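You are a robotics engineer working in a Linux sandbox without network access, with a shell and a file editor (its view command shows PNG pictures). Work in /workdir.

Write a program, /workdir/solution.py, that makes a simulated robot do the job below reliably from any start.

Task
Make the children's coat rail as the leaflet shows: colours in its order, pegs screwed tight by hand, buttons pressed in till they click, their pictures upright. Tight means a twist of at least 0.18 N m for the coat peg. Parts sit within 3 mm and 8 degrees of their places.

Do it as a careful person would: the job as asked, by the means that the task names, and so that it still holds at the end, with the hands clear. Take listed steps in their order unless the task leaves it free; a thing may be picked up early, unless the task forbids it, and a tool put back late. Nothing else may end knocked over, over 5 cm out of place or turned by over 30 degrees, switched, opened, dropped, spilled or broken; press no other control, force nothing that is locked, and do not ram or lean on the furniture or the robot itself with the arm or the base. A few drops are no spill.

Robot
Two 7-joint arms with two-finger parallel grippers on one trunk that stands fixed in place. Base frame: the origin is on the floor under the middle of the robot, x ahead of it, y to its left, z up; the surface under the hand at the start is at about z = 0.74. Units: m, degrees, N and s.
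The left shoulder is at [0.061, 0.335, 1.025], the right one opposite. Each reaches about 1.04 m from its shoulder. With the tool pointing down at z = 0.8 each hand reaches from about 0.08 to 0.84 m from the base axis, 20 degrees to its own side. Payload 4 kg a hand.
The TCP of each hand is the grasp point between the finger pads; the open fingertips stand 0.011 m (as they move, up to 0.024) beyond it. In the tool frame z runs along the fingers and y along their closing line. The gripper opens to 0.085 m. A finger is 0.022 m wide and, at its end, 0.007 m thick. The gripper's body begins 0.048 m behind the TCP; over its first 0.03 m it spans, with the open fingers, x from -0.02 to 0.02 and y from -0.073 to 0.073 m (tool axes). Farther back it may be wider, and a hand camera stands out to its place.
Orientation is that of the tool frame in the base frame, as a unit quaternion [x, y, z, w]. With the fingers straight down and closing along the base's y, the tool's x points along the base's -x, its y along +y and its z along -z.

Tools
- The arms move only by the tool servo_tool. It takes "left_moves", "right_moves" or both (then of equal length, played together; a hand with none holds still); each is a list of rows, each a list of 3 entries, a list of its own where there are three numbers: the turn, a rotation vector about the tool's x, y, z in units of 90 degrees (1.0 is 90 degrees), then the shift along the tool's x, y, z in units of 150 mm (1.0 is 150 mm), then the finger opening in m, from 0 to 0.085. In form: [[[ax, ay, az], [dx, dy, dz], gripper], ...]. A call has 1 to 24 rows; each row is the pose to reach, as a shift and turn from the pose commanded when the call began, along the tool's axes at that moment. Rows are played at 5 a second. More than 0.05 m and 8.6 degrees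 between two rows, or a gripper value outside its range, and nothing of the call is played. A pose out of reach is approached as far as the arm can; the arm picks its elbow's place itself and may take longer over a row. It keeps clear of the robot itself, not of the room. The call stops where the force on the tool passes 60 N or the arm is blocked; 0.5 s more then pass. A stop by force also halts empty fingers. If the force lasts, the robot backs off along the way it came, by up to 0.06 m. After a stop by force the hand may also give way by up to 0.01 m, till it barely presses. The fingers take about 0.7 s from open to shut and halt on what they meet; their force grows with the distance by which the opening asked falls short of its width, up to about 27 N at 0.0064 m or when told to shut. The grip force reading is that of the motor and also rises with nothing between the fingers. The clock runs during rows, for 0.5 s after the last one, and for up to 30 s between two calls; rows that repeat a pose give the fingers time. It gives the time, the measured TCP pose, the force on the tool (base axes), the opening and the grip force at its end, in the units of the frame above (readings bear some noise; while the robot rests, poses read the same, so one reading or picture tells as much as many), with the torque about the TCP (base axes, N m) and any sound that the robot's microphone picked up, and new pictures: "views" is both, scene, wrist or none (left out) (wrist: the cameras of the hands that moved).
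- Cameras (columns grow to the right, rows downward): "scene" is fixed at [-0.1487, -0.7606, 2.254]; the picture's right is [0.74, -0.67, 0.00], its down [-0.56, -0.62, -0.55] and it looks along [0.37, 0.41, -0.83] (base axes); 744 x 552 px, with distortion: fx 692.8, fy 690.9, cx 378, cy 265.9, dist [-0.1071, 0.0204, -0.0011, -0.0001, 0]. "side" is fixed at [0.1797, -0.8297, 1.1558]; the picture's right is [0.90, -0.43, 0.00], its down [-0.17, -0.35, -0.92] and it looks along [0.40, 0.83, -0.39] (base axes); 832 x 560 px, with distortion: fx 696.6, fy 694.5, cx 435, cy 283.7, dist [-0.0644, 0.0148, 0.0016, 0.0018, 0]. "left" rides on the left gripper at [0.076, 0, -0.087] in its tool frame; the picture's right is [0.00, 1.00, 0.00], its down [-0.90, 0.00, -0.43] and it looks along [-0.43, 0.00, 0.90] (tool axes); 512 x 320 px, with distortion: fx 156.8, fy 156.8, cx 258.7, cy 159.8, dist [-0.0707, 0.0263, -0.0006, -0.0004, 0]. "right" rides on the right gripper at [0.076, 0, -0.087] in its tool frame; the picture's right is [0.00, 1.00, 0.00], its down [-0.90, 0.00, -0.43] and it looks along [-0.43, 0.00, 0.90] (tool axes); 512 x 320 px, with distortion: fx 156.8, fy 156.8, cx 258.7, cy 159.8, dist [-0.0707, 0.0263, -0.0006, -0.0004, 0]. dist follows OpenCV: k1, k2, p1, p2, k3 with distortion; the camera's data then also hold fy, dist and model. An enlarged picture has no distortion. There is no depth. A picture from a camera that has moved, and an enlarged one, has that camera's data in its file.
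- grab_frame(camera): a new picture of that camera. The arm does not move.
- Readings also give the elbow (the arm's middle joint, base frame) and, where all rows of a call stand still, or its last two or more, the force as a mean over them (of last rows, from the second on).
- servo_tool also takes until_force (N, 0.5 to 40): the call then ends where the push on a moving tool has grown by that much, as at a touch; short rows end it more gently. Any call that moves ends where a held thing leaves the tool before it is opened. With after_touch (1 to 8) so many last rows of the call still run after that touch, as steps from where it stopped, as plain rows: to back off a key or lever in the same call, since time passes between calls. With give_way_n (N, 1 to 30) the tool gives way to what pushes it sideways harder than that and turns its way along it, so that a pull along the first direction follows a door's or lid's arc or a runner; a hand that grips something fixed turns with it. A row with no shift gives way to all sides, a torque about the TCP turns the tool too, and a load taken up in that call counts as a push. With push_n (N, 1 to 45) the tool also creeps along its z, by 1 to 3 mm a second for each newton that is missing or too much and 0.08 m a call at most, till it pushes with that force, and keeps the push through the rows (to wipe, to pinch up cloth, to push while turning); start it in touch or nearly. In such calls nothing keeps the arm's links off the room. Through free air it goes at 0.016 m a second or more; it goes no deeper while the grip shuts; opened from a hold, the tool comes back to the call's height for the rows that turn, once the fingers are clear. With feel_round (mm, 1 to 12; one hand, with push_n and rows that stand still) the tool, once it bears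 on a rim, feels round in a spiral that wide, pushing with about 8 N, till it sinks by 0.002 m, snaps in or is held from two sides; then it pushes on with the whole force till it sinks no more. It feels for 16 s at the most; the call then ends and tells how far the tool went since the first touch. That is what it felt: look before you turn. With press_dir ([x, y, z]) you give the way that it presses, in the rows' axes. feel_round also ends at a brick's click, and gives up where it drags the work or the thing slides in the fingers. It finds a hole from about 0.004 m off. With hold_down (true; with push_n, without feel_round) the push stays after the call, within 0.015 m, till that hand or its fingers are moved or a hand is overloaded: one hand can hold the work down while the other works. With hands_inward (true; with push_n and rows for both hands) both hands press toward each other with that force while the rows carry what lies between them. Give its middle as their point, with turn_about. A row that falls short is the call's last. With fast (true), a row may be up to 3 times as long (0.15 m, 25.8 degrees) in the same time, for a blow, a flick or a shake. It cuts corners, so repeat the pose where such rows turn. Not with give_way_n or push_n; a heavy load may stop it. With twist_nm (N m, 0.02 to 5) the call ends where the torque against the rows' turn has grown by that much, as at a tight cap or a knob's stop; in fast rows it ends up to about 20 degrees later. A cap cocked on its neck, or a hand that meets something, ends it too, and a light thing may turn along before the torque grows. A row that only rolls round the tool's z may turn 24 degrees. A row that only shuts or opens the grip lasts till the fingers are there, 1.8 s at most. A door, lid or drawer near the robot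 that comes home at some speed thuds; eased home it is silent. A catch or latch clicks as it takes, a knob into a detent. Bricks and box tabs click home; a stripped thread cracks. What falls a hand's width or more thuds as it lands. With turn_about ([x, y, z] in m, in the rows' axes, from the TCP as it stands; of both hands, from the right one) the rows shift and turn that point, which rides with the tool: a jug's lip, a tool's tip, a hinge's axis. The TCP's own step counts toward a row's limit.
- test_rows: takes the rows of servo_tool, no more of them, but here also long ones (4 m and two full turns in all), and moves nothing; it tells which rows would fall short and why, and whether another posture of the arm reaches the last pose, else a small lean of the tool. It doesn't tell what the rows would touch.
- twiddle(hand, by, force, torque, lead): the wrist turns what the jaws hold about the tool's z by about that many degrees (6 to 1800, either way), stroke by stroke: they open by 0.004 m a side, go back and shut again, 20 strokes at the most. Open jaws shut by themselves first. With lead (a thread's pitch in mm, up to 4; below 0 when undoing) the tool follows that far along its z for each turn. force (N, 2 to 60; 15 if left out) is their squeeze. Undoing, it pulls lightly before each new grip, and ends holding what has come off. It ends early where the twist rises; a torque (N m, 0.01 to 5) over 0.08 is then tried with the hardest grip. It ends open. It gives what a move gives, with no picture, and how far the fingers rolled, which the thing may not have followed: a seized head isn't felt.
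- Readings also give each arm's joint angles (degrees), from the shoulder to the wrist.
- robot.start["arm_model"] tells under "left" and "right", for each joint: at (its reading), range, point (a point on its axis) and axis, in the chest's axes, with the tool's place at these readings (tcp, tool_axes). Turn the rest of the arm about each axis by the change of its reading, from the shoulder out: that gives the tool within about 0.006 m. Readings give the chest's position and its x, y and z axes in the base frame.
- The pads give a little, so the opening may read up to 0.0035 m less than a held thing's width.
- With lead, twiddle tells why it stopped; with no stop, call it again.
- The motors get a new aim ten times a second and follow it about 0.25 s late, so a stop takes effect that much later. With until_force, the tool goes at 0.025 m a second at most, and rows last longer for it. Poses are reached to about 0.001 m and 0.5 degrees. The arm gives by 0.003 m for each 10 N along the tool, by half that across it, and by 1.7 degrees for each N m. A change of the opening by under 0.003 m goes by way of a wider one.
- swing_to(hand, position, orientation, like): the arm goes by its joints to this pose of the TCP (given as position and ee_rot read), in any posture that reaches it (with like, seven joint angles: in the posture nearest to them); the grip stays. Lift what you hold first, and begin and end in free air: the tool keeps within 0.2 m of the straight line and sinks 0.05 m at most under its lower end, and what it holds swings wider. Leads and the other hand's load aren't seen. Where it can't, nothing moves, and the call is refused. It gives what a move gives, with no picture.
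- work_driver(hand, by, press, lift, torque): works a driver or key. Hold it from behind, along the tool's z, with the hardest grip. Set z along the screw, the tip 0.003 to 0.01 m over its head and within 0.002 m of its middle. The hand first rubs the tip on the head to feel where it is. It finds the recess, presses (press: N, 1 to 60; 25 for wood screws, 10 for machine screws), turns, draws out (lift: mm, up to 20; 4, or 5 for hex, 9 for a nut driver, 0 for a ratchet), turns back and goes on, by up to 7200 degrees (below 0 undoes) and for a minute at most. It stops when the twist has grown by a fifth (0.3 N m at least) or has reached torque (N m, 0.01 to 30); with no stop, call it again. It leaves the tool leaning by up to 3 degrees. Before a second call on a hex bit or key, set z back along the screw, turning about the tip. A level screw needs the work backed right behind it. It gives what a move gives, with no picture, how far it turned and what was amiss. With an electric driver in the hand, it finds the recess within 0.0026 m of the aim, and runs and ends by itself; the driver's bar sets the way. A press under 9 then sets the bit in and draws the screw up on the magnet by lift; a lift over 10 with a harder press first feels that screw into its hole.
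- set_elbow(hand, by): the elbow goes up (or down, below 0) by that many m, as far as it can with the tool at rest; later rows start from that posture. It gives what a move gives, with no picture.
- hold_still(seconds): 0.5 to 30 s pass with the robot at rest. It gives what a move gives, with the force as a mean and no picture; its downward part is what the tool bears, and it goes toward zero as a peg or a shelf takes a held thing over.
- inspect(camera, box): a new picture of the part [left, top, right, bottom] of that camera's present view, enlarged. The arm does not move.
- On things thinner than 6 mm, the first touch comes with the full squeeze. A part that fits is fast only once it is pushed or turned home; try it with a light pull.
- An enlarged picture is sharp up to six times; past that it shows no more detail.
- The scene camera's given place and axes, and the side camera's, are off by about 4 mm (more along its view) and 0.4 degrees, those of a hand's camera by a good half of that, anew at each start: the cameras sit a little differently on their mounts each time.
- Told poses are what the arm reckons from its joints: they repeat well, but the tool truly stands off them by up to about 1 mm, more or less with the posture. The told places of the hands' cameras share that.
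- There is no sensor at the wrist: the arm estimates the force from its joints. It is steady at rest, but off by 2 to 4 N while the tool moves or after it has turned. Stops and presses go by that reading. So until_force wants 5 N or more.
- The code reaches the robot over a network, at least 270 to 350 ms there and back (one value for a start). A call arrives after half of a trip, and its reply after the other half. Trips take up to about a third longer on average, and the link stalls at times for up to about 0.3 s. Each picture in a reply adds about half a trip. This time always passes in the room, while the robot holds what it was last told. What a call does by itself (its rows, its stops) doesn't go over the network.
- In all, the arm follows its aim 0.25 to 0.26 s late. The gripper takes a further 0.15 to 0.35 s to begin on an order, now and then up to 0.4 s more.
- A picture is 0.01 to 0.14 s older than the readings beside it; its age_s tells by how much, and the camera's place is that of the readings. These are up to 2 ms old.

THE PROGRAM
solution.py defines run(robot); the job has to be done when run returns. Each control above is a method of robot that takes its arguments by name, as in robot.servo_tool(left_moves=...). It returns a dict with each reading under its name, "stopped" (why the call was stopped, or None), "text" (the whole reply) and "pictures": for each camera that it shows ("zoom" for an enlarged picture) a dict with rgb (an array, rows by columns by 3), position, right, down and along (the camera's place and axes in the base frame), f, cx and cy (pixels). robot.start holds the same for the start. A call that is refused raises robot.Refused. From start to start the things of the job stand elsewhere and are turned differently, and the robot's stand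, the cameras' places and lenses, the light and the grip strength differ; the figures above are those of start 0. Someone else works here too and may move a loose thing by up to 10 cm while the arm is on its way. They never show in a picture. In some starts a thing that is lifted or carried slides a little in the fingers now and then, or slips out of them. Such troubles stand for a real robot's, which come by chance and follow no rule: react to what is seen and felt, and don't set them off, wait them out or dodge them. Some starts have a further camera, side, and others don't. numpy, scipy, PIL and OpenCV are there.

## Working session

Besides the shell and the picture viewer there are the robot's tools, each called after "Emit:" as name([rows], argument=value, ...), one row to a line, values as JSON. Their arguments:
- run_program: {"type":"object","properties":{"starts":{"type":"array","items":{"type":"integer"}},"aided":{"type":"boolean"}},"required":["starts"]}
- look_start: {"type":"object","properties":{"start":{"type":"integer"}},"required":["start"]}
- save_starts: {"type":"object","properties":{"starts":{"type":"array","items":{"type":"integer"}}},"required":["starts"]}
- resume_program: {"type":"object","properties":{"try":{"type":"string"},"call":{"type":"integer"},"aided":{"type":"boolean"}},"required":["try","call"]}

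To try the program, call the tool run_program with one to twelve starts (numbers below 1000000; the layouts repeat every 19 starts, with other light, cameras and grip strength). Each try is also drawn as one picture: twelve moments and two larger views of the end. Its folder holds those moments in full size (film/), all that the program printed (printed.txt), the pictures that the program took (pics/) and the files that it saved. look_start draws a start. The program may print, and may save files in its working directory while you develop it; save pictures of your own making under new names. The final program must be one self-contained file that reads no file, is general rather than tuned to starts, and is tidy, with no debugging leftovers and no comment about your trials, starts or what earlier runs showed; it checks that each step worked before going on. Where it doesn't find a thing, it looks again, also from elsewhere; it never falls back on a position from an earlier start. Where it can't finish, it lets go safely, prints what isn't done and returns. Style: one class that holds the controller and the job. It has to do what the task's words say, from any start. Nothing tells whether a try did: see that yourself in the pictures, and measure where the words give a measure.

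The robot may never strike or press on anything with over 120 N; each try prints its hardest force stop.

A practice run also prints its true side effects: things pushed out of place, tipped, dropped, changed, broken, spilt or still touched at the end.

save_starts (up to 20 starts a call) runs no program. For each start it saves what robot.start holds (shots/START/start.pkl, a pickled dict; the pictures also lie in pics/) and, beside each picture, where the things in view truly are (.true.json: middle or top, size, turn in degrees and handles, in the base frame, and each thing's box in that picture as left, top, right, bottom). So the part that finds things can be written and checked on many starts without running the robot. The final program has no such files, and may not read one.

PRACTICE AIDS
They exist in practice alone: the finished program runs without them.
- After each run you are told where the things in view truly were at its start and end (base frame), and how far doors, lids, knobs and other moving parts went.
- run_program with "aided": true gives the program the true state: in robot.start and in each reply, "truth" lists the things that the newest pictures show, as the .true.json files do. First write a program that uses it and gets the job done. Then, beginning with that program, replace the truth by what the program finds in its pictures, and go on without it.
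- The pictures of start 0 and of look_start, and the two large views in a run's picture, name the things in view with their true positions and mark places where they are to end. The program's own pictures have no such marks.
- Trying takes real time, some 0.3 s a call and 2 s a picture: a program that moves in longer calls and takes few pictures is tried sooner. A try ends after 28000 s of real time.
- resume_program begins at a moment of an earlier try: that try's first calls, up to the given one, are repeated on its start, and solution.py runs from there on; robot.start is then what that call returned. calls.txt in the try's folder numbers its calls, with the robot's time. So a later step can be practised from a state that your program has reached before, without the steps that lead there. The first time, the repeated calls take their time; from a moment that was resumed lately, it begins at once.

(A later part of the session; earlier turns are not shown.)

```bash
            if np.isfinite([front, back, right, left, foot, *table, *ends]).all():
                self.layout = Record(mat=np.array([[front, back], [right, left]]), table=table, leaflet_ends=ends,
                                     leaflet=self.board @ pose_of([foot, 0, TABLE], turn(LEFT, LEAFLET_LEAN)))
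                return
        raise RuntimeError('cannot make out the mat and the leaflet')

    def read_leaflet(self):
        """Reads the order of the colours from the last two of the three panels in the bottom row."""
        self.use('right')
        right, left = self.layout.leaflet_ends
        width = (left - right) / 3
        for aside, panel in product((0, -0.06), (0.52, 1.5)):
            middle = apply(self.layout.leaflet, [0, right + panel * width, 0.055])
            self.travel(pointing_down(middle + [-0.13, aside, 0.14], -10, 30), 0.085)
            view = self.close_up(middle, 0.05)
            along, up = np.meshgrid(np.linspace(-0.46, 0.46, 240) * width, np.linspace(-0.03, 0.03, 100))
            pixels = project(view, middle + np.dstack([0 * up, along, up]) @ self.layout.leaflet[:3, :3].T)
            places = {colour: along[sample(mask, pixels) > 0] for colour, mask in view.colours.items()}
            if min(map(len, places.values())) > 25:
                order = sorted(places, key=lambda colour: -np.median(places[colour]))
                gaps = -np.diff([np.median(places[colour]) for colour in order])
                if gaps.min() > 0.6 * gaps.max():
                    self.order = order
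                    return
        raise RuntimeError('cannot read the leaflet')

    # ------------------------------------------------------------ finding the parts

    def tour(self, sideways):
        """Takes both hands over the table in turn, and yields what they see."""
        for hand in sorted(SIDES, key=lambda hand: hand != self.hand):
            self.use(hand)
            for ahead, height, lean in ((-0.19, 0.24, 0), (-0.02, 0.21, 0), (0.14, 0.18, 15)):
                place = apply(self.board, [ahead, sideways * SIDES[hand], TABLE + height])
                self.raise_elbow()
                for yaw in (10, 30, 50):
                    if self.travel(pointing_down(place, yaw * SIDES[hand], lean), 0.085, optional=True):
                        yield from map(self.picture, HALVES)
                        break

    def search(self, enough):
        """Looks the table over, from other places each time, until there is enough."""
        for sideways, thorough in ((0.25, False), (0.07, True), (0.36, True), (0.2, True)):
            for view in self.tour(sideways) if not enough() else []:
                self.scan(view, thorough=thorough)
                if thorough and enough():
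                    return

    def all_found(self):
        return all(sum(part.kind == kind for part in self.parts) >= len(SLOTS) for kind in STEPS)

    def choose(self, kind, slot):
        """The part for a slot. Of the pegs, one that lies on the board goes first, then the leftmost."""
        colour = None if kind == 'peg' else self.order[slot]
        wanted = len(SLOTS) - sum(done == 'peg' for done, _ in self.fitted) if kind == 'peg' else 1

        def fitting():
            return [part for part in self.parts if part.loose and (part.kind, part.colour) == (kind, colour)]

        self.search(lambda: len(fitting()) >= wanted)
        if not fitting():
            raise RuntimeError('cannot find it')
        return max(fitting(), key=lambda part: (self.ground(part.pose[:3, 3]) == BOARD, part.pose[1, 3]))

    def loose_near(self, pose, distance, but):
        def away(part):
            return norm((part.pose - pose)[:2, 3])

        return sorted((part for part in self.parts if part.loose and part is not but and away(part) < distance), key=away)

    def scan(self, view, near=None, thorough=False):
        """Takes a close look at whatever in a wide view is not yet known to be there."""
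        leads = [(('button', 'collar'), colour, point) for colour, mask in view.colours.items()
                 for point in patches(view, mask, MAT + 0.006, 200, 4000)]
        leads += [(('peg',), None, point) for point in self.peg_leads(view, thorough)]
        leads += [(('dowel',), None, point) for point in patches(view, view.wood, MAT + 0.005, 15, 150)
                  if all(self.ground(point + 0.02 * way) == MAT for way in (AHEAD, -AHEAD, LEFT, -LEFT))]
        for kinds, colour, point in leads:
            ray = unit(point - view.eye)
            slack = 0.008 if near is not None and norm(point - near) < 0.12 else 0.022
            known = any(norm(np.cross(ray, part.pose[:3, 3] - view.eye)) < (slack if part.loose else 0.03)
                        for part in self.parts if part.colour == colour and part.kind in kinds)
            if not known and self.on_table(point):
                self.examine(kinds, colour, point)

    def on_table(self, point):
        x, y, _ = apply(inv(self.board), point)
        foot = apply(inv(self.board), self.layout.leaflet[:3, 3])[0]
        before_leaflet = self.layout.leaflet_ends[0] < y < self.layout.leaflet_ends[1]
        return self.layout.table[0] < y < self.layout.table[1] and x < foot + (0.03 if before_leaflet else 0.12)

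    def peg_leads(self, view, thorough):
        """Places where the edges look like a standing peg or, if thorough, a leaning or lying one."""
        shape, leads = SHAPES['peg'], []
        for axes, reach in [([UP], 0.024)] + [(tilted_axes((45, 86), 20), 0.04)] * thorough:
            for x, y in product(np.arange(0.2, 1, 2 * reach), np.arange(-0.72, 0.73, 2 * reach)):
                centre = np.array([x, y, MAT + 0.02])
                if inside(view, project(view, centre), -30) and self.on_table(centre - reach * AHEAD):
                    poses = [stood([x, y, self.ground(centre) + rest_height(shape, axis)], axis) for axis in axes]
                    score, pose = max((slide(view, shape, pose, reach, 0.002) for pose in poses), key=lambda s: s[0])
                    head = project(view, apply(pose, 0.02 * UP + circle(0.008, 0, 1)[0]))
                    if score > 0.3 and (sample(view.wood, head[None]) & ~sample(view.colours['yellow'], head[None])).mean() > 0.7:
                        leads.append((score, pose[:3, 3]))
        return [point for _, point in sorted(leads, key=lambda lead: -lead[0])[:8]]

    def examine(self, kinds, colour, point, expected=None):
        """Looks closely at a place for a part of these kinds, and notes and returns the one found."""
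        view = self.close_up(point, 0.025 if 'dowel' in kinds else 0.05)

        def resting(kind, axis):
            centre = cast(view, project(view, point), self.ground(point) + rest_height(SHAPES[kind], axis))
            return kind, stood(centre, axis)

        first = [(expected.kind, expected.pose)] if expected else [resting(kind, UP) for kind in kinds]
        score, kind, pose = best_fit(view, first, 0.014)
        if score < 0.7 and kind != 'dowel':
            axes = [UP] + (tilted_axes((45, 86), 24) if kind == 'peg' else tilted_axes((27, 60, 90), 12))
            found = best_fit(view, [resting(kind, axis) for kind in kinds for axis in axes], 0.014)
            score, kind, pose = max((score, kind, pose), found, key=lambda one: one[0])
        pose = self.bed(view, SHAPES[kind], pose)
        cover = sample(view.colours.get(colour, view.wood), project(view, apply(pose, 0.85 * skin(SHAPES[kind])))[None])
        if score < 0.5 or cover.mean() < 0.5:
            return None
        return self.note(kind, colour, read_face(view, pose) if kind == 'button' else pose)

    def bed(self, view, shape, pose):
        """Sharpens a pose by the knowledge that the part rests on a surface, mostly flat."""
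        flat = abs(pose[2, 2]) > np.cos(np.radians(7))
        if flat:
            pose = stood(pose[:3, 3], UP * np.sign(pose[2, 2]))
        lowest = min(apply(pose, skin(shape)), key=lambda point: point[2])
        height = self.ground(pose[:3, 3] if flat else lowest) + rest_height(shape, pose[:3, 2])
        if abs(height - pose[2, 3]) > 0.0055:
            return pose
        pose = pose_of(cast(view, project(view, pose[:3, 3]), height), pose[:3, :3])
        return fit(view, shape, pose, 1e-6, 1e-6 if flat else 0.02, (1, 0.7, 0.5))[1]

    def note(self, kind, colour, pose):
        """Updates the record of a part, or makes one."""
        for part in self.parts:
            if (part.kind, part.colour) == (kind, colour) and (colour or apart(part.pose, pose)[0] < 0.025):
                if part.loose:
                    part.pose = pose if kind == 'button' else stood(pose[:3, 3], pose[:3, 2], part.pose[:3, 0])
                return part
        self.parts.append(Record(kind=kind, colour=colour, pose=pose, loose=kind != 'dowel', grip=None))
        return self.parts[-1]

    def measure(self, part):
        """Measures a part where it is thought to lie. If it is gone, looks about and gives up the try."""
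        if not self.in_sight(part.pose[:3, 3]):
            return
        if self.examine((part.kind,), part.colour, part.pose[:3, 3], part) is not part:
            self.parts.remove(part)
            self.move(backed(self.tool(), 0.04))
            for box in HALVES:
                self.scan(self.picture(box))
            raise RuntimeError('it is not where it was')

    def measure_grip(self):
        """Measures how the held part lies in the fingers."""
        part, tool = self.held, self.tool()
        shape, expected = SHAPES[part.kind], tool @ part.grip
        view = self.close_up(expected[:3, 3], 0.035)
        score, _, pose = best_fit(view, [(part.kind, expected)], 0.008)
        if score < 0.55:
            pivot = pose_of(shape.hold * UP)
            axis = expected[:3, :3].T @ tool[:3, 1]
            guesses = [(part.kind, expected @ pivot @ pose_of(0, turn(axis, pitch)) @ inv(pivot))
                       for pitch in range(-45, 46, 9)]
            score, _, pose = best_fit(view, guesses, 0.014)
        if score < 0.4 or not self.gripping():
            raise RuntimeError('cannot see it between the fingers')
        if angle(pose[:3, 2], -tool[:3, 2]) < 2:
            _, pose = fit_level(view, shape, stood(pose[:3, 3], -tool[:3, 2], pose[:3, 0]), 0.005)
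        if part.kind == 'button' and angle(pose[:3, 2], unit(view.eye - pose[:3, 3])) < 70:
            pose = read_face(view, pose)
        part.grip = inv(tool) @ pose

    def measure_seat(self, kind, seat):
        """Measures the socket or stud with the camera of the hand that is about to meet it."""
        mark = SHAPES['socket' if kind == 'button' else 'stud']
        top = BOARD if kind == 'button' else BOARD + 0.015
        pose = pose_of(seat[:3, 3] * LEVEL + (top - mark.half) * UP)
        view = self.close_up(pose[:3, 3], 0.025)
        score, pose = fit_level(view, mark, slide(view, mark, pose, 0.004, 0.0005)[1])
        if score < 0.4:
            raise RuntimeError('cannot make out its place on the board')
        return shifted(seat, (pose - seat)[:3, 3] * LEVEL)

    def check_seated(self, part, seat):
        shape = SHAPES[part.kind]
        view = self.close_up(seat[:3, 3], 0.04)
        score, _, pose = best_fit(view, [(part.kind, seat)], 0.005)
        if score < 0.4 or apart(pose, seat)[0] > 0.004 or angle(pose[:3, 2], UP) > 6:
            raise RuntimeError('it does not sit in its place')
        part.pose = fit_level(view, shape, seat)[1]
        if part.kind == 'button' and apart(read_face(view, part.pose), seat)[1] > 7:
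            raise RuntimeError('its picture is not upright')

    # ------------------------------------------------------------ the cameras

    def picture(self, box):
        arm = self.arms[self.hand]
        view = make_view(self.call('inspect', camera=self.hand, box=box)['pictures']['zoom'])
        view.eye += arm.offset
        return corrected(view, arm.camera_fix)

    def whole_view(self):
        """The camera of the working hand as it stands now."""
        arm = self.arms[self.hand]
        camera = self.tool() @ arm.camera
        return Record(eye=camera[:3, 3], axes=camera[:3, :3].T, f=arm.f, centre=arm.centre, size=arm.size)

    def in_sight(self, point):
        column, row = project(self.whole_view(), point)
        return 40 < column < 470 and 30 < row < 200

    def close_up(self, point, half_height):
        view = self.whole_view()
        half = max(27, view.f * half_height / max(0.05, (point - view.eye) @ view.axes[2])) * np.array([1.6, 1])
        half = np.minimum(half, view.size / 2)
        middle = np.clip(project(view, point), half, view.size - half)
        return self.picture([int(round(edge)) for edge in (*(middle - half), *(middle + half))])

    # ------------------------------------------------------------ the arms

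    def make_arm(self, hand):
        model, picture = self.state['arm_model'][hand], self.state['pictures'][hand]
        chest = pose_of(self.state['chest position'], np.transpose(self.state['chest axes']))
        camera = pose_of(picture['position'], np.transpose([picture['right'], picture['down'], picture['along']]))
        return Record(at=np.array(model['at']), points=apply(chest, model['point']),
                      axes=unit(np.array(model['axis']) @ chest[:3, :3].T),
                      tool=chest @ pose_of(model['tcp'], np.transpose(model['tool_axes'])),
                      camera=inv(self.told_pose(hand)) @ camera, f=picture['f'],
                      centre=np.array([picture['cx'], picture['cy']]), size=np.array(picture['rgb'].shape[1::-1]),
                      camera_fix=np.zeros(6), offset=np.zeros(3), opening=0.085)

    def call(self, control, **arguments):
        try:
            reply = getattr(self.robot, control)(**arguments)
        except self.robot.Refused as refusal:
            raise RuntimeError(f'{control} was refused: {refusal}') from refusal
        self.state.update(reply)
        self.heard += str(reply.get('heard', ''))
        return reply

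    def told_pose(self, hand):
        return pose_of(self.state[hand + '_position'], Rotation.from_quat(self.state[hand + '_ee_rot']).as_matrix())

    def tool(self, hand=None):
        return shifted(self.told_pose(hand or self.hand), self.arms[hand or self.hand].offset)

    def joints(self, hand):
        return np.radians(self.state[hand + '_joint angles'])

    def gripping(self):
        width = self.state[self.hand + '_gripper_width']
        return self.held is not None and abs(width - 2 * SHAPES[self.held.kind].radius) < 0.004

    def cloud(self):
        """Points of the working hand and of what it holds."""
        if not self.held:
            return hull(self.arms[self.hand].opening)
        shape = SHAPES[self.held.kind]
        return np.vstack([hull(2 * shape.radius), apply(self.held.grip, skin(shape))])

    def follow(self, poses, **options):
        """Plays poses as rows; gives the reason if the robot stopped short."""
        for first in range(0, len(poses), 24):
            steps = [inv(self.tool()) @ pose for pose in poses[first:first + 24]]
            rows = [[(rotvec(step[:3, :3]) / (np.pi / 2)).tolist(), (step[:3, 3] / 0.15).tolist(),
                     self.arms[self.hand].opening] for step in steps]
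            stopped = self.call('servo_tool', **{self.hand + '_moves': rows}, **options)['stopped']
            if self.held and not self.gripping():
                raise RuntimeError('it has slipped out of the fingers')
            if stopped:
                return stopped
        return None

    def traverse(self, poses):
        stopped = self.follow(poses)
        if stopped or apart(self.tool(), poses[-1])[0] > 0.015:
            raise RuntimeError(f'the hand did not get through: {stopped or "it fell short"}')

    def move(self, goal, step=0.02):
        self.traverse(path(self.tool(), goal, step))

    def settle(self, goal):
        for _ in range(3):
            distance, degrees = apart(self.tool(), goal)
            if distance > 0.0003 or degrees > 0.3:
                self.move(goal)

    def travel(self, goal, opening=None, optional=False):
        """Goes to a pose over the top of everything on the table."""
        arm = self.arms[self.hand]
        cloud = self.cloud() if opening is None else np.vstack([self.cloud(), hull(opening)])
        way = self.route(self.hand, self.tool(), self.joints(self.hand), goal, cloud, self.obstacles())
        if not way and not optional:
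            raise RuntimeError('found no way there')
        for leg in way.legs if way else []:
            if opening is not None and (leg is way.legs[-1] or norm((leg[-1] - self.tool())[:2, 3]) > 0.005):
                arm.opening = opening
            self.traverse(leg)
        return way is not None

    def lower(self, most):
        """Goes gently down until the hand or its load touches; True if it did."""
        return bool(self.follow(path(self.tool(), shifted(self.tool(), -most * UP), 0.002), until_force=8))

    def push(self, newtons, **options):
        self.follow([self.tool()] * 5, push_n=newtons, **options)

    def set_fingers(self, opening):
        self.arms[self.hand].opening = opening
        self.follow([self.tool()])

    def rest_pose(self, hand):
        return pointing_down([0.36, 0.33 * SIDES[hand], TABLE + 0.24], 45 * SIDES[hand])

    def rest(self):
        if apart(self.tool(), self.rest_pose(self.hand))[0] > 0.03:
            self.raise_elbow()
            self.travel(self.rest_pose(self.hand), 0.085)
            self.raise_elbow()

    def use(self, hand):
        if hand != self.hand:
            self.rest()
            self.hand = hand

    def straighten(self, hand):
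        """Swings an arm to its rest, with the elbow up and every joint well inside its range."""
        pose = self.rest_pose(hand)
        self.call('swing_to', hand=hand, position=pose[:3, 3].tolist(), like=REST_JOINTS,
                  orientation=Rotation.from_matrix(pose[:3, :3]).as_quat().tolist())

    def raise_elbow(self):
        """Brings the working arm's elbow back up when it has drifted to a side."""
        points = arm_state(self.arms[self.hand], self.joints(self.hand))[2]
        if abs(unit(np.cross(UP, points[5] - points[1])) @ (points[3] - points[1])) > 0.07:
            self.call('set_elbow', hand=self.hand, by=0.1)


def crowding(points, things):
    """A cost for coming near to things."""
    return 150 * max(0, 0.015 - clearance(points, things))


def run(robot):
    CoatRail(robot).build()
E
cat > dev/trailer.py <<'E'


# ===== development logging (not part of the final program) =====
import pickle as _pk, time as _tm, traceback as _tb, os as _os
np.set_printoptions(suppress=True, precision=4, linewidth=200)
_L = open('log.txt', 'w'); _rec = []; _job = [None]
def _fmt(x):
    if isinstance(x, np.ndarray) and x.shape == (4, 4):
        return f'<{(x[:3,3]*1000).round(1)} z{x[:3,2].round(2)} b{bearing(x[:3,0]):.1f}>'
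    if isinstance(x, Record):
        if hasattr(x, 'kind'): return f'[{x.colour} {x.kind} {_fmt(x.pose)}]'
        if hasattr(x, 'tool'): return '{' + ' '.join(f'{k}={_fmt(v)}' for k, v in vars(x).items() if k != 'grip') + '}'
        return 'rec'
    if isinstance(x, (float, np.floating)): return f'{x:.4f}'
    if isinstance(x, (list, tuple)): return '(' + ','.join(map(_fmt, x[:6])) + ')'
    return str(x)
def _log(*a):
    j = _job[0]; _L.write(f'{len(_rec):4d} {j.state["time"] if j else 0:7.1f} ' + ' '.join(map(_fmt, a)) + '\n'); _L.flush()
def _wrap(name, extra=None):
    f = getattr(CoatRail, name)
    def g(self, *a, **k):
        t = _tm.process_time()
        try: r = f(self, *a, **k)
        except RuntimeError as e:
            _log(name, 'RAISED', e); raise
        _log(name, self.hand, *a, '->', r, *(extra(self) if extra else ()), f'cpu{_tm.process_time()-t:.1f}'); return r
    setattr(CoatRail, name, g)
for _n in ('mount', 'plan_pick', 'examine', 'measure_seat', 'screw', 'set_down', 'recover', 'make_way', 'close_in', 'check_seated'): _wrap(_n)
_wrap('find_board', lambda s: (s.board,)); _wrap('calibrate', lambda s: (s.arms[s.hand].camera_fix * 1000, s.arms[s.hand].offset * 1000, s.board))
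_wrap('measure_layout', lambda s: (s.layout.mat.ravel(), s.layout.table, s.layout.leaflet_ends, s.layout.leaflet)); _wrap('read_leaflet', lambda s: (s.order,))
_wrap('measure_grip', lambda s: (s.held.grip,)); _wrap('settle', lambda s: (s.tool(),))
_wrap('press_home', lambda s: (s.tool(), s.heard)); _wrap('lower', lambda s: (s.tool(), s.state[s.hand + '_force']))
_wrap('search', lambda s: ('\n      '.join([''] + [_fmt(p) for p in s.parts]) if len(_rec) - _seen[0] > 0 and not _seen.__setitem__(0, len(_rec)) and not s.fitted else '',)); _seen = [0]
_bf = best_fit
def best_fit(view, guesses, reach):
    r = _bf(view, guesses, reach); _log('   fit', len(guesses), r); return r
_mount = CoatRail.mount
def _mount2(self, kind, slot):
    _pk.dump({k: v for k, v in vars(self).items() if k not in ('robot', 'state')}, open(f'ck_{len(_rec)}.pkl', 'wb')); _log('=== MOUNT', kind, slot)
    return _mount(self, kind, slot)
CoatRail.mount = _mount2
class _Tap:
    def __init__(s, robot): s.r = robot; s.start = robot.start; s.Refused = robot.Refused; s.f = open('rec.pkl', 'wb'); _pk.dump(robot.start, s.f)
    def __getattr__(s, n):
        def f(**k):
            r = getattr(s.r, n)(**k); _rec.append(n)
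            small = dict(r); small['pictures'] = {c: {a: (cv2.imencode('.png', b)[1] if a == 'rgb' else b) for a, b in p.items()} for c, p in (r.get('pictures') or {}).items()}
            _pk.dump((n, k, small), s.f); s.f.flush()
            if n in ('twiddle', 'swing_to', 'set_elbow') or r.get('stopped') or r.get('heard'):
                h = _job[0].hand; _log('   *', n, r.get('stopped'), r.get('heard'), r.get('fingers rolled'), np.round(r[h + '_joint angles']), np.array(r[h + '_position']), r[h + '_gripper_width'])
            return r
        return f
def run(robot):
    tap = _Tap(robot)
    try:
        if RESUME:
            job = CoatRail.__new__(CoatRail); vars(job).update(_pk.load(open(RESUME, 'rb'))); job.robot = tap; job.state = dict(robot.start); job.get_ready = lambda: None
        else: job = CoatRail(tap)
        _job[0] = job
        exec(DEV)
    except Exception:
        _L.write(_tb.format_exc()); _L.flush(); raise
E
cat > dev/make.py <<'E'
import sys
dev=sys.argv[1] if len(sys.argv)>1 else 'job.build()'
res=sys.argv[2] if len(sys.argv)>2 else None
open('/workdir/solution.py','w').write(open('/workdir/job.py').read()+open('/workdir/dev/trailer.py').read()+f'DEV = {dev!r}\nRESUME = {res!r}\n')
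E
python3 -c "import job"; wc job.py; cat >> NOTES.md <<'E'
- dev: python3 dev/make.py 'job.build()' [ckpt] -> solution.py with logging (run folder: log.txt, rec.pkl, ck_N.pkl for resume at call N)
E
```

```text
 1306  7947 66261 job.py
```

```bash
cd /workdir; wc job.py dev/trailer.py dev/make.py; tail -5 job.py; python3 dev/make.py 'job.get_ready()'; python3 -c "
import ast;ast.parse(open('solution.py').read());print('ok')"
```

```text
 1306  7947 66261 job.py
   62   435  3780 dev/trailer.py
    4    17   257 dev/make.py
 1372  8399 70298 total
    return 150 * max(0, 0.015 - clearance(points, things))


def run(robot):
    CoatRail(robot).build()
ok
```

Emit:
run_program(starts=[0,5])

```text
start 0: the program ran to its end; ended at 160 s after 131 calls; force stops 0; side effects: none; picture: runs/009_start0/film.png
truly, at the start (base frame, m): red collar middle [0.582, 0.257, 0.754], turned 179.0 degrees; yellow collar middle [0.675, 0.232, 0.754], turned -102.0 degrees; green collar middle [0.732, 0.034, 0.754], turned -91.0 degrees; blue collar middle [0.663, 0.065, 0.754], turned -2.0 degrees; purple collar middle [0.678, 0.392, 0.752], turned -179.0 degrees; coat peg middle [0.736, 0.229, 0.779], turned 57.0 degrees; red heart button middle [0.615, -0.353, 0.759], turned 172.0 degrees; coat peg middle [0.664, 0.13, 0.779], turned 110.0 degrees; yellow mushroom button middle [0.428, -0.308, 0.749], turned -27.0 degrees; coat peg middle [0.661, -0.054, 0.779], turned 94.0 degrees; green tree button middle [0.593, -0.3, 0.759], turned -80.0 degrees; coat peg middle [0.734, -0.171, 0.779], turned -120.0 degrees; blue boat button middle [0.662, -0.281, 0.759], turned 125.0 degrees; coat peg middle [0.655, -0.215, 0.779], turned 12.0 degrees;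 purple house button middle [0.477, -0.434, 0.756], turned 5.0 degrees; peg board middle [0.563, -0.015, 0.765], turned -90.0 degrees
truly, at the end (base frame, m): red collar middle [0.582, 0.257, 0.754], turned 179.0 degrees; yellow collar middle [0.675, 0.232, 0.754], turned -102.0 degrees; green collar middle [0.732, 0.034, 0.754], turned -91.0 degrees; blue collar middle [0.663, 0.065, 0.754], turned -2.0 degrees; purple collar middle [0.678, 0.392, 0.752], turned -179.0 degrees; coat peg middle [0.736, 0.229, 0.779], turned 57.0 degrees; red heart button middle [0.615, -0.353, 0.759], turned 172.0 degrees; coat peg middle [0.664, 0.13, 0.779], turned 110.0 degrees; yellow mushroom button middle [0.428, -0.308, 0.749], turned -27.0 degrees; coat peg middle [0.661, -0.054, 0.779], turned 94.0 degrees; green tree button middle [0.593, -0.3, 0.759], turned -80.0 degrees; coat peg middle [0.734, -0.171, 0.779], turned -120.0 degrees; blue boat button middle [0.662, -0.281, 0.759], turned 125.0 degrees; coat peg middle [0.655, -0.215, 0.779], turned 12.0 degrees; purple house button middle [0.477, -0.434, 0.756], turned 5.0 degrees; orange toddler top middle [0.879, 0.368, 0.764], its own corners (two of the hem, then the upper outer ends) [[0.892, 0.464, 0.745], [0.967, 0.282, 0.743], [0.903, 0.325, 0.748], [0.824, 0.363, 0.743]], the middle of its top edge [0.945, 0.392, 0.741], 20% lying open

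start 5: the program ran to its end; ended at 142 s after 121 calls; force stops 0; side effects: none; picture: runs/009_start5/film.png
truly, at the start (base frame, m): red collar middle [0.533, 0.363, 0.754], turned -65.0 degrees; yellow collar middle [0.741, 0.334, 0.754], turned -55.0 degrees; green collar middle [0.605, 0.395, 0.754], turned -5.0 degrees; blue collar middle [0.452, 0.468, 0.744], turned -108.0 degrees; purple collar middle [0.678, 0.434, 0.754], turned -136.0 degrees; coat peg middle [0.776, 0.241, 0.779], turned 0.0 degrees; red heart button middle [0.674, -0.344, 0.759], turned -148.0 degrees; coat peg middle [0.769, 0.19, 0.779], turned 56.0 degrees; yellow mushroom button middle [0.512, -0.191, 0.759], turned -142.0 degrees; coat peg middle [0.704, -0.032, 0.779], turned -17.0 degrees; green tree button middle [0.643, -0.25, 0.759], turned -80.0 degrees; coat peg middle [0.728, -0.122, 0.779], turned 1.0 degrees; blue boat button middle [0.718, -0.25, 0.759], turned -50.0 degrees; coat peg middle [0.743, -0.175, 0.779], turned -90.0 degrees; purple house button middle [0.497, -0.27, 0.754], turned 165.0 degrees; peg board middle [0.613, 0.035, 0.765], turned -90.0 degrees
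truly, at the end (base frame, m): red collar middle [0.533, 0.363, 0.754], turned -66.0 degrees; yellow collar middle [0.741, 0.334, 0.754], turned -55.0 degrees; green collar middle [0.605, 0.395, 0.754], turned -5.0 degrees; blue collar middle [0.452, 0.468, 0.744], turned -108.0 degrees; purple collar middle [0.678, 0.434, 0.754], turned -136.0 degrees; coat peg middle [0.776, 0.241, 0.779], turned 0.0 degrees; red heart button middle [0.674, -0.344, 0.759], turned -148.0 degrees; coat peg middle [0.769, 0.19, 0.779], turned 56.0 degrees; yellow mushroom button middle [0.512, -0.191, 0.759], turned -142.0 degrees; coat peg middle [0.704, -0.032, 0.779], turned -17.0 degrees; green tree button middle [0.643, -0.25, 0.759], turned -80.0 degrees; coat peg middle [0.728, -0.122, 0.779], turned 1.0 degrees; blue boat button middle [0.718, -0.25, 0.759], turned -50.0 degrees; coat peg middle [0.743, -0.175, 0.779], turned -90.0 degrees; purple house button middle [0.497, -0.27, 0.754], turned 165.0 degrees; orange toddler top middle [0.929, 0.418, 0.764], its own corners (two of the hem, then the upper outer ends) [[0.942, 0.514, 0.745], [1.017, 0.332, 0.743], [0.953, 0.375, 0.748], [0.874, 0.412, 0.743]], the middle of its top edge [0.995, 0.442, 0.741], 20% lying open
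```

```bash
cd /workdir && wc job.py && ls runs dev && cat runs/009_start0/log.txt | head -100
```

```text
 1306  7947 66261 job.py
dev:
__pycache__
ba.py
cam.py
fitik.py
kin.py
lib.py
make.py
mont.py
plan_view.py
prof.py
prof2.py
trailer.py
vis.py

runs:
002_start0
003_start0
004_start0
005_start0
006_start0
006_start1
006_start10
006_start16
006_start2
007_start6
008_start0
009_start0
009_start5
   1     0.0    * swing_to None None None [-13.   4. -13. 116.   1.  60. 134.] [ 0.3602 -0.33    0.9805] 0.0851
   2     4.3    * swing_to None None None [-13.   4. -13. 116.   1.  60. 134.] [ 0.3603 -0.3296  0.9804] 0.0851
   4    10.0 find_board right -> None <[560. -14.   0.] z[0. 0. 1.] b0.0> cpu2.9
   7    17.4    * servo_tool stopped in row 9 (right hand): the force on the tool changed by as much as was asked; the commanded pose now lies on the row's line, as far along as the tool got None None [ 21.  51. -15.  78.  14.  52. 111.] [ 0.5599 -0.0582  0.7898] 0.0000
   7    20.2 lower right 0.0350 -> True <[559.9 -58.2 789.8] z[ 0. -0. -1.] b150.1> (-1.8000,-1.1000,3.9000) cpu0.0
  29    41.1 calibrate right right -> None [-1.3631 -2.0673  6.9495  1.7331 -0.1899 -0.8401] [-1.9008  0.9098  0.5894] <[560. -14.   0.] z[0. 0. 1.] b0.0> cpu0.9
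  33    53.4    * servo_tool stopped in row 10 (left hand): the force on the tool changed by as much as was asked; the commanded pose now lies on the row's line, as far along as the tool got None None [ 23.  53. -16.  74.  16.  55. 108.] [0.56   0.0293 0.7899] 0.0000
  33    56.3 lower left 0.0350 -> True <[560.   29.3 789.9] z[-0.  0. -1.] b-150.0> (-0.9000,1.3000,1.0000) cpu0.0
  55    78.2 calibrate left left -> None [-0.1525 -1.9215  0.6299  0.9165 -4.6742 -1.9329] [-4.1869  1.4222  0.4894] <[560. -14.   0.] z[0. 0. 1.] b-0.1> cpu0.8
  75   105.4 measure_layout right -> None [-0.105  0.194 -0.399  0.399] (-0.5950,0.6330) (-0.2630,0.1620) <[782.  -14.3 740. ] z[ 0.54 -0.    0.84] b-0.1> cpu0.6
  77   108.2 read_leaflet right -> None (red,yellow,green,blue,purple) cpu0.0
  80   111.9    fit 2 (0.8926,button,<[ 425.  -306.9  749.7] z[-0.02  0.01  1.  ] b0.0>)
  80   111.9 examine right (button,collar) yellow [ 0.4232 -0.3067  0.756 ] -> [yellow button <[ 425.2 -307.   749. ] z[-0.  0.  1.] b63.0>] cpu0.1
  81   111.9    fit 2 (0.3126,button,<[ 472.4 -432.5  751.9] z[-0.17  0.14  0.98] b0.9>)
  81   111.9    fit 74 (0.4241,button,<[ 480.9 -440.6  744.6] z[-0.06  0.44  0.9 ] b1.6>)
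  81   111.9 examine right (button,collar) purple [ 0.4711 -0.4322  0.756 ] -> None cpu0.3
  83   111.9    fit 2 (0.6972,collar,<[579.3 260.3 755.2] z[-0. -0.  1.] b-0.0>)
  83   111.9    fit 74 (0.6972,collar,<[579.3 260.3 755.2] z[-0. -0.  1.] b-0.0>)
  83   111.9 examine right (button,collar) red [0.5782 0.2596 0.756 ] -> [red collar <[580.3 262.  754.2] z[-0. -0.  1.] b0.0>] cpu0.3
  86   117.9    fit 2 (0.9125,button,<[ 610.8 -350.9  761.9] z[-0.01  0.01  1.  ] b0.0>)
  86   117.9 examine right (button,collar) red [ 0.6141 -0.3537  0.756 ] -> [red button <[ 612.2 -351.9  759. ] z[-0.  0.  1.] b-97.0>] cpu0.1
  87   117.9    fit 2 (0.9368,button,<[ 589.3 -298.4  761. ] z[-0.01  0.01  1.  ] b0.0>)
  87   117.9 examine right (button,collar) green [ 0.592  -0.2997  0.756 ] -> [green button <[ 590.1 -298.7  759. ] z[-0.  0.  1.] b10.0>] cpu0.1
  88   117.9    fit 2 (0.9182,button,<[ 659.2 -279.5  759.7] z[-0.03  0.    1.  ] b0.0>)
  88   117.9 examine right (button,collar) blue [ 0.6559 -0.2792  0.756 ] -> [blue button <[ 659.6 -279.5  759. ] z[-0.  0.  1.] b-145.0>] cpu0.1
  89   117.9    fit 2 (0.4341,button,<[ 473.3 -433.7  753.6] z[ 0.07 -0.15  0.99] b0.2>)
  89   117.9    fit 74 (0.5718,button,<[ 473.5 -434.4  754.6] z[ 0.08 -0.99  0.14] b4.7>)
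  89   117.9 examine right (button,collar) purple [ 0.4729 -0.4337  0.756 ] -> [purple button <[ 473.5 -432.8  756.9] z[ 0.08 -0.99  0.14] b4.5>] cpu0.3
  91   117.9    fit 2 (0.6549,collar,<[730.   37.1 754.4] z[ 0.02 -0.01  1.  ] b0.0>)
  91   117.9    fit 74 (0.6549,collar,<[730.   37.1 754.4] z[ 0.02 -0.01  1.  ] b0.0>)
  91   117.9 examine right (button,collar) green [0.7163 0.0355 0.756 ] -> [green collar <[730.1  37.4 754.2] z[0. 0. 1.] b-0.0>] cpu0.3
  92   117.9    fit 2 (0.7269,collar,<[661.2  69.5 753.5] z[ 0.01 -0.    1.  ] b0.0>)
  92   117.9 examine right (button,collar) blue [0.6588 0.0664 0.756 ] -> [blue collar <[660.7  68.6 754.2] z[0. 0. 1.] b0.0>] cpu0.1
  93   117.9    fit 1 (0.7374,peg,<[658.1 -51.7 778.5] z[-0.02 -0.02  1.  ] b-0.0>)
  93   117.9 examine right (peg) None [ 0.656  -0.054   0.7792] -> [None peg <[656.9 -53.  779.3] z[-0. -0.  1.] b0.0>] cpu0.1
  94   117.9    fit 1 (0.5589,peg,<[659.4 129.3 781.5] z[-0.03 -0.05  1.  ] b-0.0>)
  94   117.9    fit 49 (0.5589,peg,<[659.4 129.3 781.5] z[-0.03 -0.05  1.  ] b-0.0>)
  94   117.9 examine right (peg) None [0.66   0.13   0.7792] -> [None peg <[661.3 133.3 779.2] z[-0. -0.  1.] b0.0>] cpu0.3
  95   117.9    fit 1 (0.7713,peg,<[ 651.  -213.7  780.2] z[-0.02 -0.    1.  ] b-0.0>)
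  95   117.9 examine right (peg) None [ 0.65   -0.214   0.7792] -> [None peg <[ 651.1 -213.6  779.3] z[-0.  0.  1.] b-0.0>] cpu0.1
  96   117.9    fit 1 (0.1790,peg,<[508.9  13.2 796.8] z[-0.02 -0.04  1.  ] b-0.0>)
  96   117.9    fit 49 (0.2023,peg,<[511.3  34.6 781.3] z[0.03 1.   0.06] b-1.5>)
  96   117.9 examine right (peg) None [0.51   0.034  0.7792] -> None cpu0.3
  97   117.9    fit 1 (0.4296,dowel,<[689.3 -83.9 756.4] z[-0.07 -0.02  1.  ] b-0.1>)
  97   117.9 examine right (dowel) None [ 0.6903 -0.0826  0.755 ] -> None cpu0.0
  98   117.9    fit 1 (0.4960,dowel,<[690.1 126.8 755.9] z[-0.03 -0.02  1.  ] b-0.1>)
  98   117.9 examine right (dowel) None [0.6902 0.1283 0.755 ] -> None cpu0.1
 101   130.0    fit 1 (0.3238,dowel,<[ 656.8 -228.   754.9] z[0.18 0.08 0.98] b-0.6>)
 101   130.0 examine right (dowel) None [ 0.6497 -0.2258  0.755 ] -> None cpu0.1
 103   130.0    fit 1 (0.7047,peg,<[ 731.2 -169.3  777.6] z[-0.01 -0.01  1.  ] b-0.0>)
 103   130.0 examine right (peg) None [ 0.73   -0.17    0.7792] -> [None peg <[ 729.9 -170.3  779.2] z[-0.  0.  1.] b0.0>] cpu0.1
 104   130.0    fit 1 (0.4300,dowel,<[ 689.5 -224.5  755.5] z[-0.04  0.03  1.  ] b0.0>)
 104   130.0 examine right (dowel) None [ 0.6902 -0.224   0.755 ] -> None cpu0.1
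 105   130.0    fit 1 (0.3684,dowel,<[ 688.8 -154.5  756.6] z[ 0.   -0.01  1.  ] b0.0>)
 105   130.0 examine right (dowel) None [ 0.6901 -0.1537  0.755 ] -> None cpu0.1
 106   130.0    fit 1 (0.4886,dowel,<[690.  -84.3 755.6] z[-0.01 -0.01  1.  ] b-0.0>)
 106   130.0 examine right (dowel) None [ 0.6898 -0.0833  0.755 ] -> None cpu0.0
 113   144.0    fit 2 (0.7361,collar,<[671.4 232.6 756.2] z[-0.02  0.01  1.  ] b0.0>)
 113   144.0 examine left (button,collar) yellow [0.663 0.23  0.756] -> [yellow collar <[673.  232.7 754.2] z[-0.  0.  1.] b-0.0>] cpu0.1
 114   144.0    fit 1 (0.1881,peg,<[508.1 -41.3 797. ] z[-0.04  0.03  1.  ] b0.0>)
 114   144.0    fit 49 (0.2109,peg,<[510.8 -59.  782.9] z[ 0.03 -1.    0.08] b1.4>)
 114   144.0 examine left (peg) None [ 0.51   -0.064   0.7792] -> None cpu0.2
 115   144.0    fit 1 (0.2097,peg,<[508.6 -46.6 797.5] z[-0.02  0.07  1.  ] b0.0>)
 115   144.0    fit 49 (0.2107,peg,<[510.9 -58.5 782.5] z[ 0.02 -0.99  0.1 ] b1.1>)
 115   144.0 examine left (peg) None [ 0.51   -0.072   0.7792] -> None cpu0.3
 116   144.0    fit 1 (0.1941,peg,<[508.   18.9 795. ] z[-0.05  0.03  1.  ] b0.0>)
 116   144.0    fit 49 (0.2104,peg,<[510.8  21.6 782.9] z[ 0.02 -1.    0.06] b1.3>)
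 116   144.0 examine left (peg) None [0.51   0.01   0.7792] -> None cpu0.3
 117   144.0    fit 1 (0.2047,peg,<[511.5 199.6 789.2] z[-0.07 -0.    1.  ] b-0.0>)
 117   144.0    fit 49 (0.4488,peg,<[511.5 193.7 779.4] z[0. 1. 0.] b-0.1>)
 117   144.0 examine left (peg) None [0.512  0.202  0.7792] -> None cpu0.2
 118   144.0    fit 1 (0.3577,peg,<[565.2 173.2 787.6] z[-0. -0.  1.] b-0.0>)
 118   144.0    fit 49 (0.3700,peg,<[579.5 183.2 776.9] z[ 0.   -1.    0.04] b0.2>)
 118   144.0 examine left (peg) None [0.56   0.176  0.7953] -> None cpu0.3
 119   144.0    fit 1 (0.7597,dowel,<[674.7 232.2 755.3] z[-0.6   0.02  0.8 ] b-0.9>)
 119   144.0 examine left (dowel) None [0.6724 0.2317 0.755 ] -> [None dowel <[674.3 232.2 755.8] z[-0.6   0.03  0.8 ] b-0.9>] cpu0.0
 120   144.0    fit 1 (0.4817,dowel,<[ 690.3 -155.   755.4] z[-0.03  0.04  1.  ] b0.1>)
 120   144.0 examine left (dowel) None [ 0.6904 -0.157   0.755 ] -> None cpu0.1
 121   144.0    fit 1 (0.4894,dowel,<[ 690.1 -224.9  755.6] z[-0.03  0.05  1.  ] b0.1>)
 121   144.0 examine left (dowel) None [ 0.6906 -0.228   0.755 ] -> None cpu0.1
 123   144.0    fit 1 (0.1847,peg,<[511.4 201.4 791.9] z[-0.07 -0.01  1.  ] b-0.0>)
 123   144.0    fit 49 (0.3995,peg,<[518.3 201.8 778.7] z[-1.   0.  -0.1] b-179.4>)
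 123   144.0 examine left (peg) None [0.51   0.202  0.7792] -> None cpu0.3
 126   155.2    fit 1 (0.6536,peg,<[732.8 229.8 778.2] z[-0.01  0.01  1.  ] b-0.0>)
 126   155.2    fit 49 (0.6536,peg,<[732.8 229.8 778.2] z[-0.01  0.01  1.  ] b-0.0>)
 126   155.2 examine left (peg) None [0.732  0.23   0.7792] -> [None peg <[731.7 229.9 779.2] z[-0.  0.  1.] b-0.0>] cpu0.3
 127   155.2    fit 1 (0.3719,dowel,<[689.2 196.3 755.4] z[-0.06 -0.08  1.  ] b-0.1>)
 127   155.2 examine left (dowel) None [0.6907 0.1956 0.755 ] -> None cpu0.0
 128   155.2    fit 1 (0.3626,dowel,<[688.9 -82.8 756.5] z[0.05 0.05 1.  ] b-0.2>)
 128   155.2 examine left (dowel) None [ 0.6898 -0.0862  0.755 ] -> None cpu0.0
 130   155.2    fit 2 (0.2766,button,<[681.7 395.4 744.2] z[ 0.23 -0.15  0.96] b0.2>)
 130   155.2    fit 74 (0.8151,collar,<[674.6 392.7 753.2] z[-0.01  0.37  0.93] b0.2>)
 130   155.2 examine left (button,collar) purple [0.6721 0.3879 0.756 ] -> [purple collar <[674.9 393.5 752. ] z[-0.01  0.36  0.93] b0.2>] cpu0.3
 131   155.2    fit 1 (0.3915,dowel,<[689.3 196.4 755.3] z[-0.07 -0.08  0.99] b-0.1>)
 131   155.2 examine left (dowel) None [0.6906 0.1955 0.755 ] -> None cpu0.0
 131   155.2 search left <bound method CoatRail.all_found of <<run_path>.CoatRail object at 0x7f8ea36f92b0>> -> None 
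      [yellow button <[ 425.2 -307.   749. ] z[-0.  0.  1.] b63.0>]
      [red collar <[580.3 262.  754.2] z[-0. -0.  1.] b0.0>]
      [red button <[ 612.2 -351.9  759. ] z[-0.  0.  1.] b-97.0>]
      [green button <[ 590.1 -298.7  759. ] z[-0.  0.  1.] b10.0>]
```

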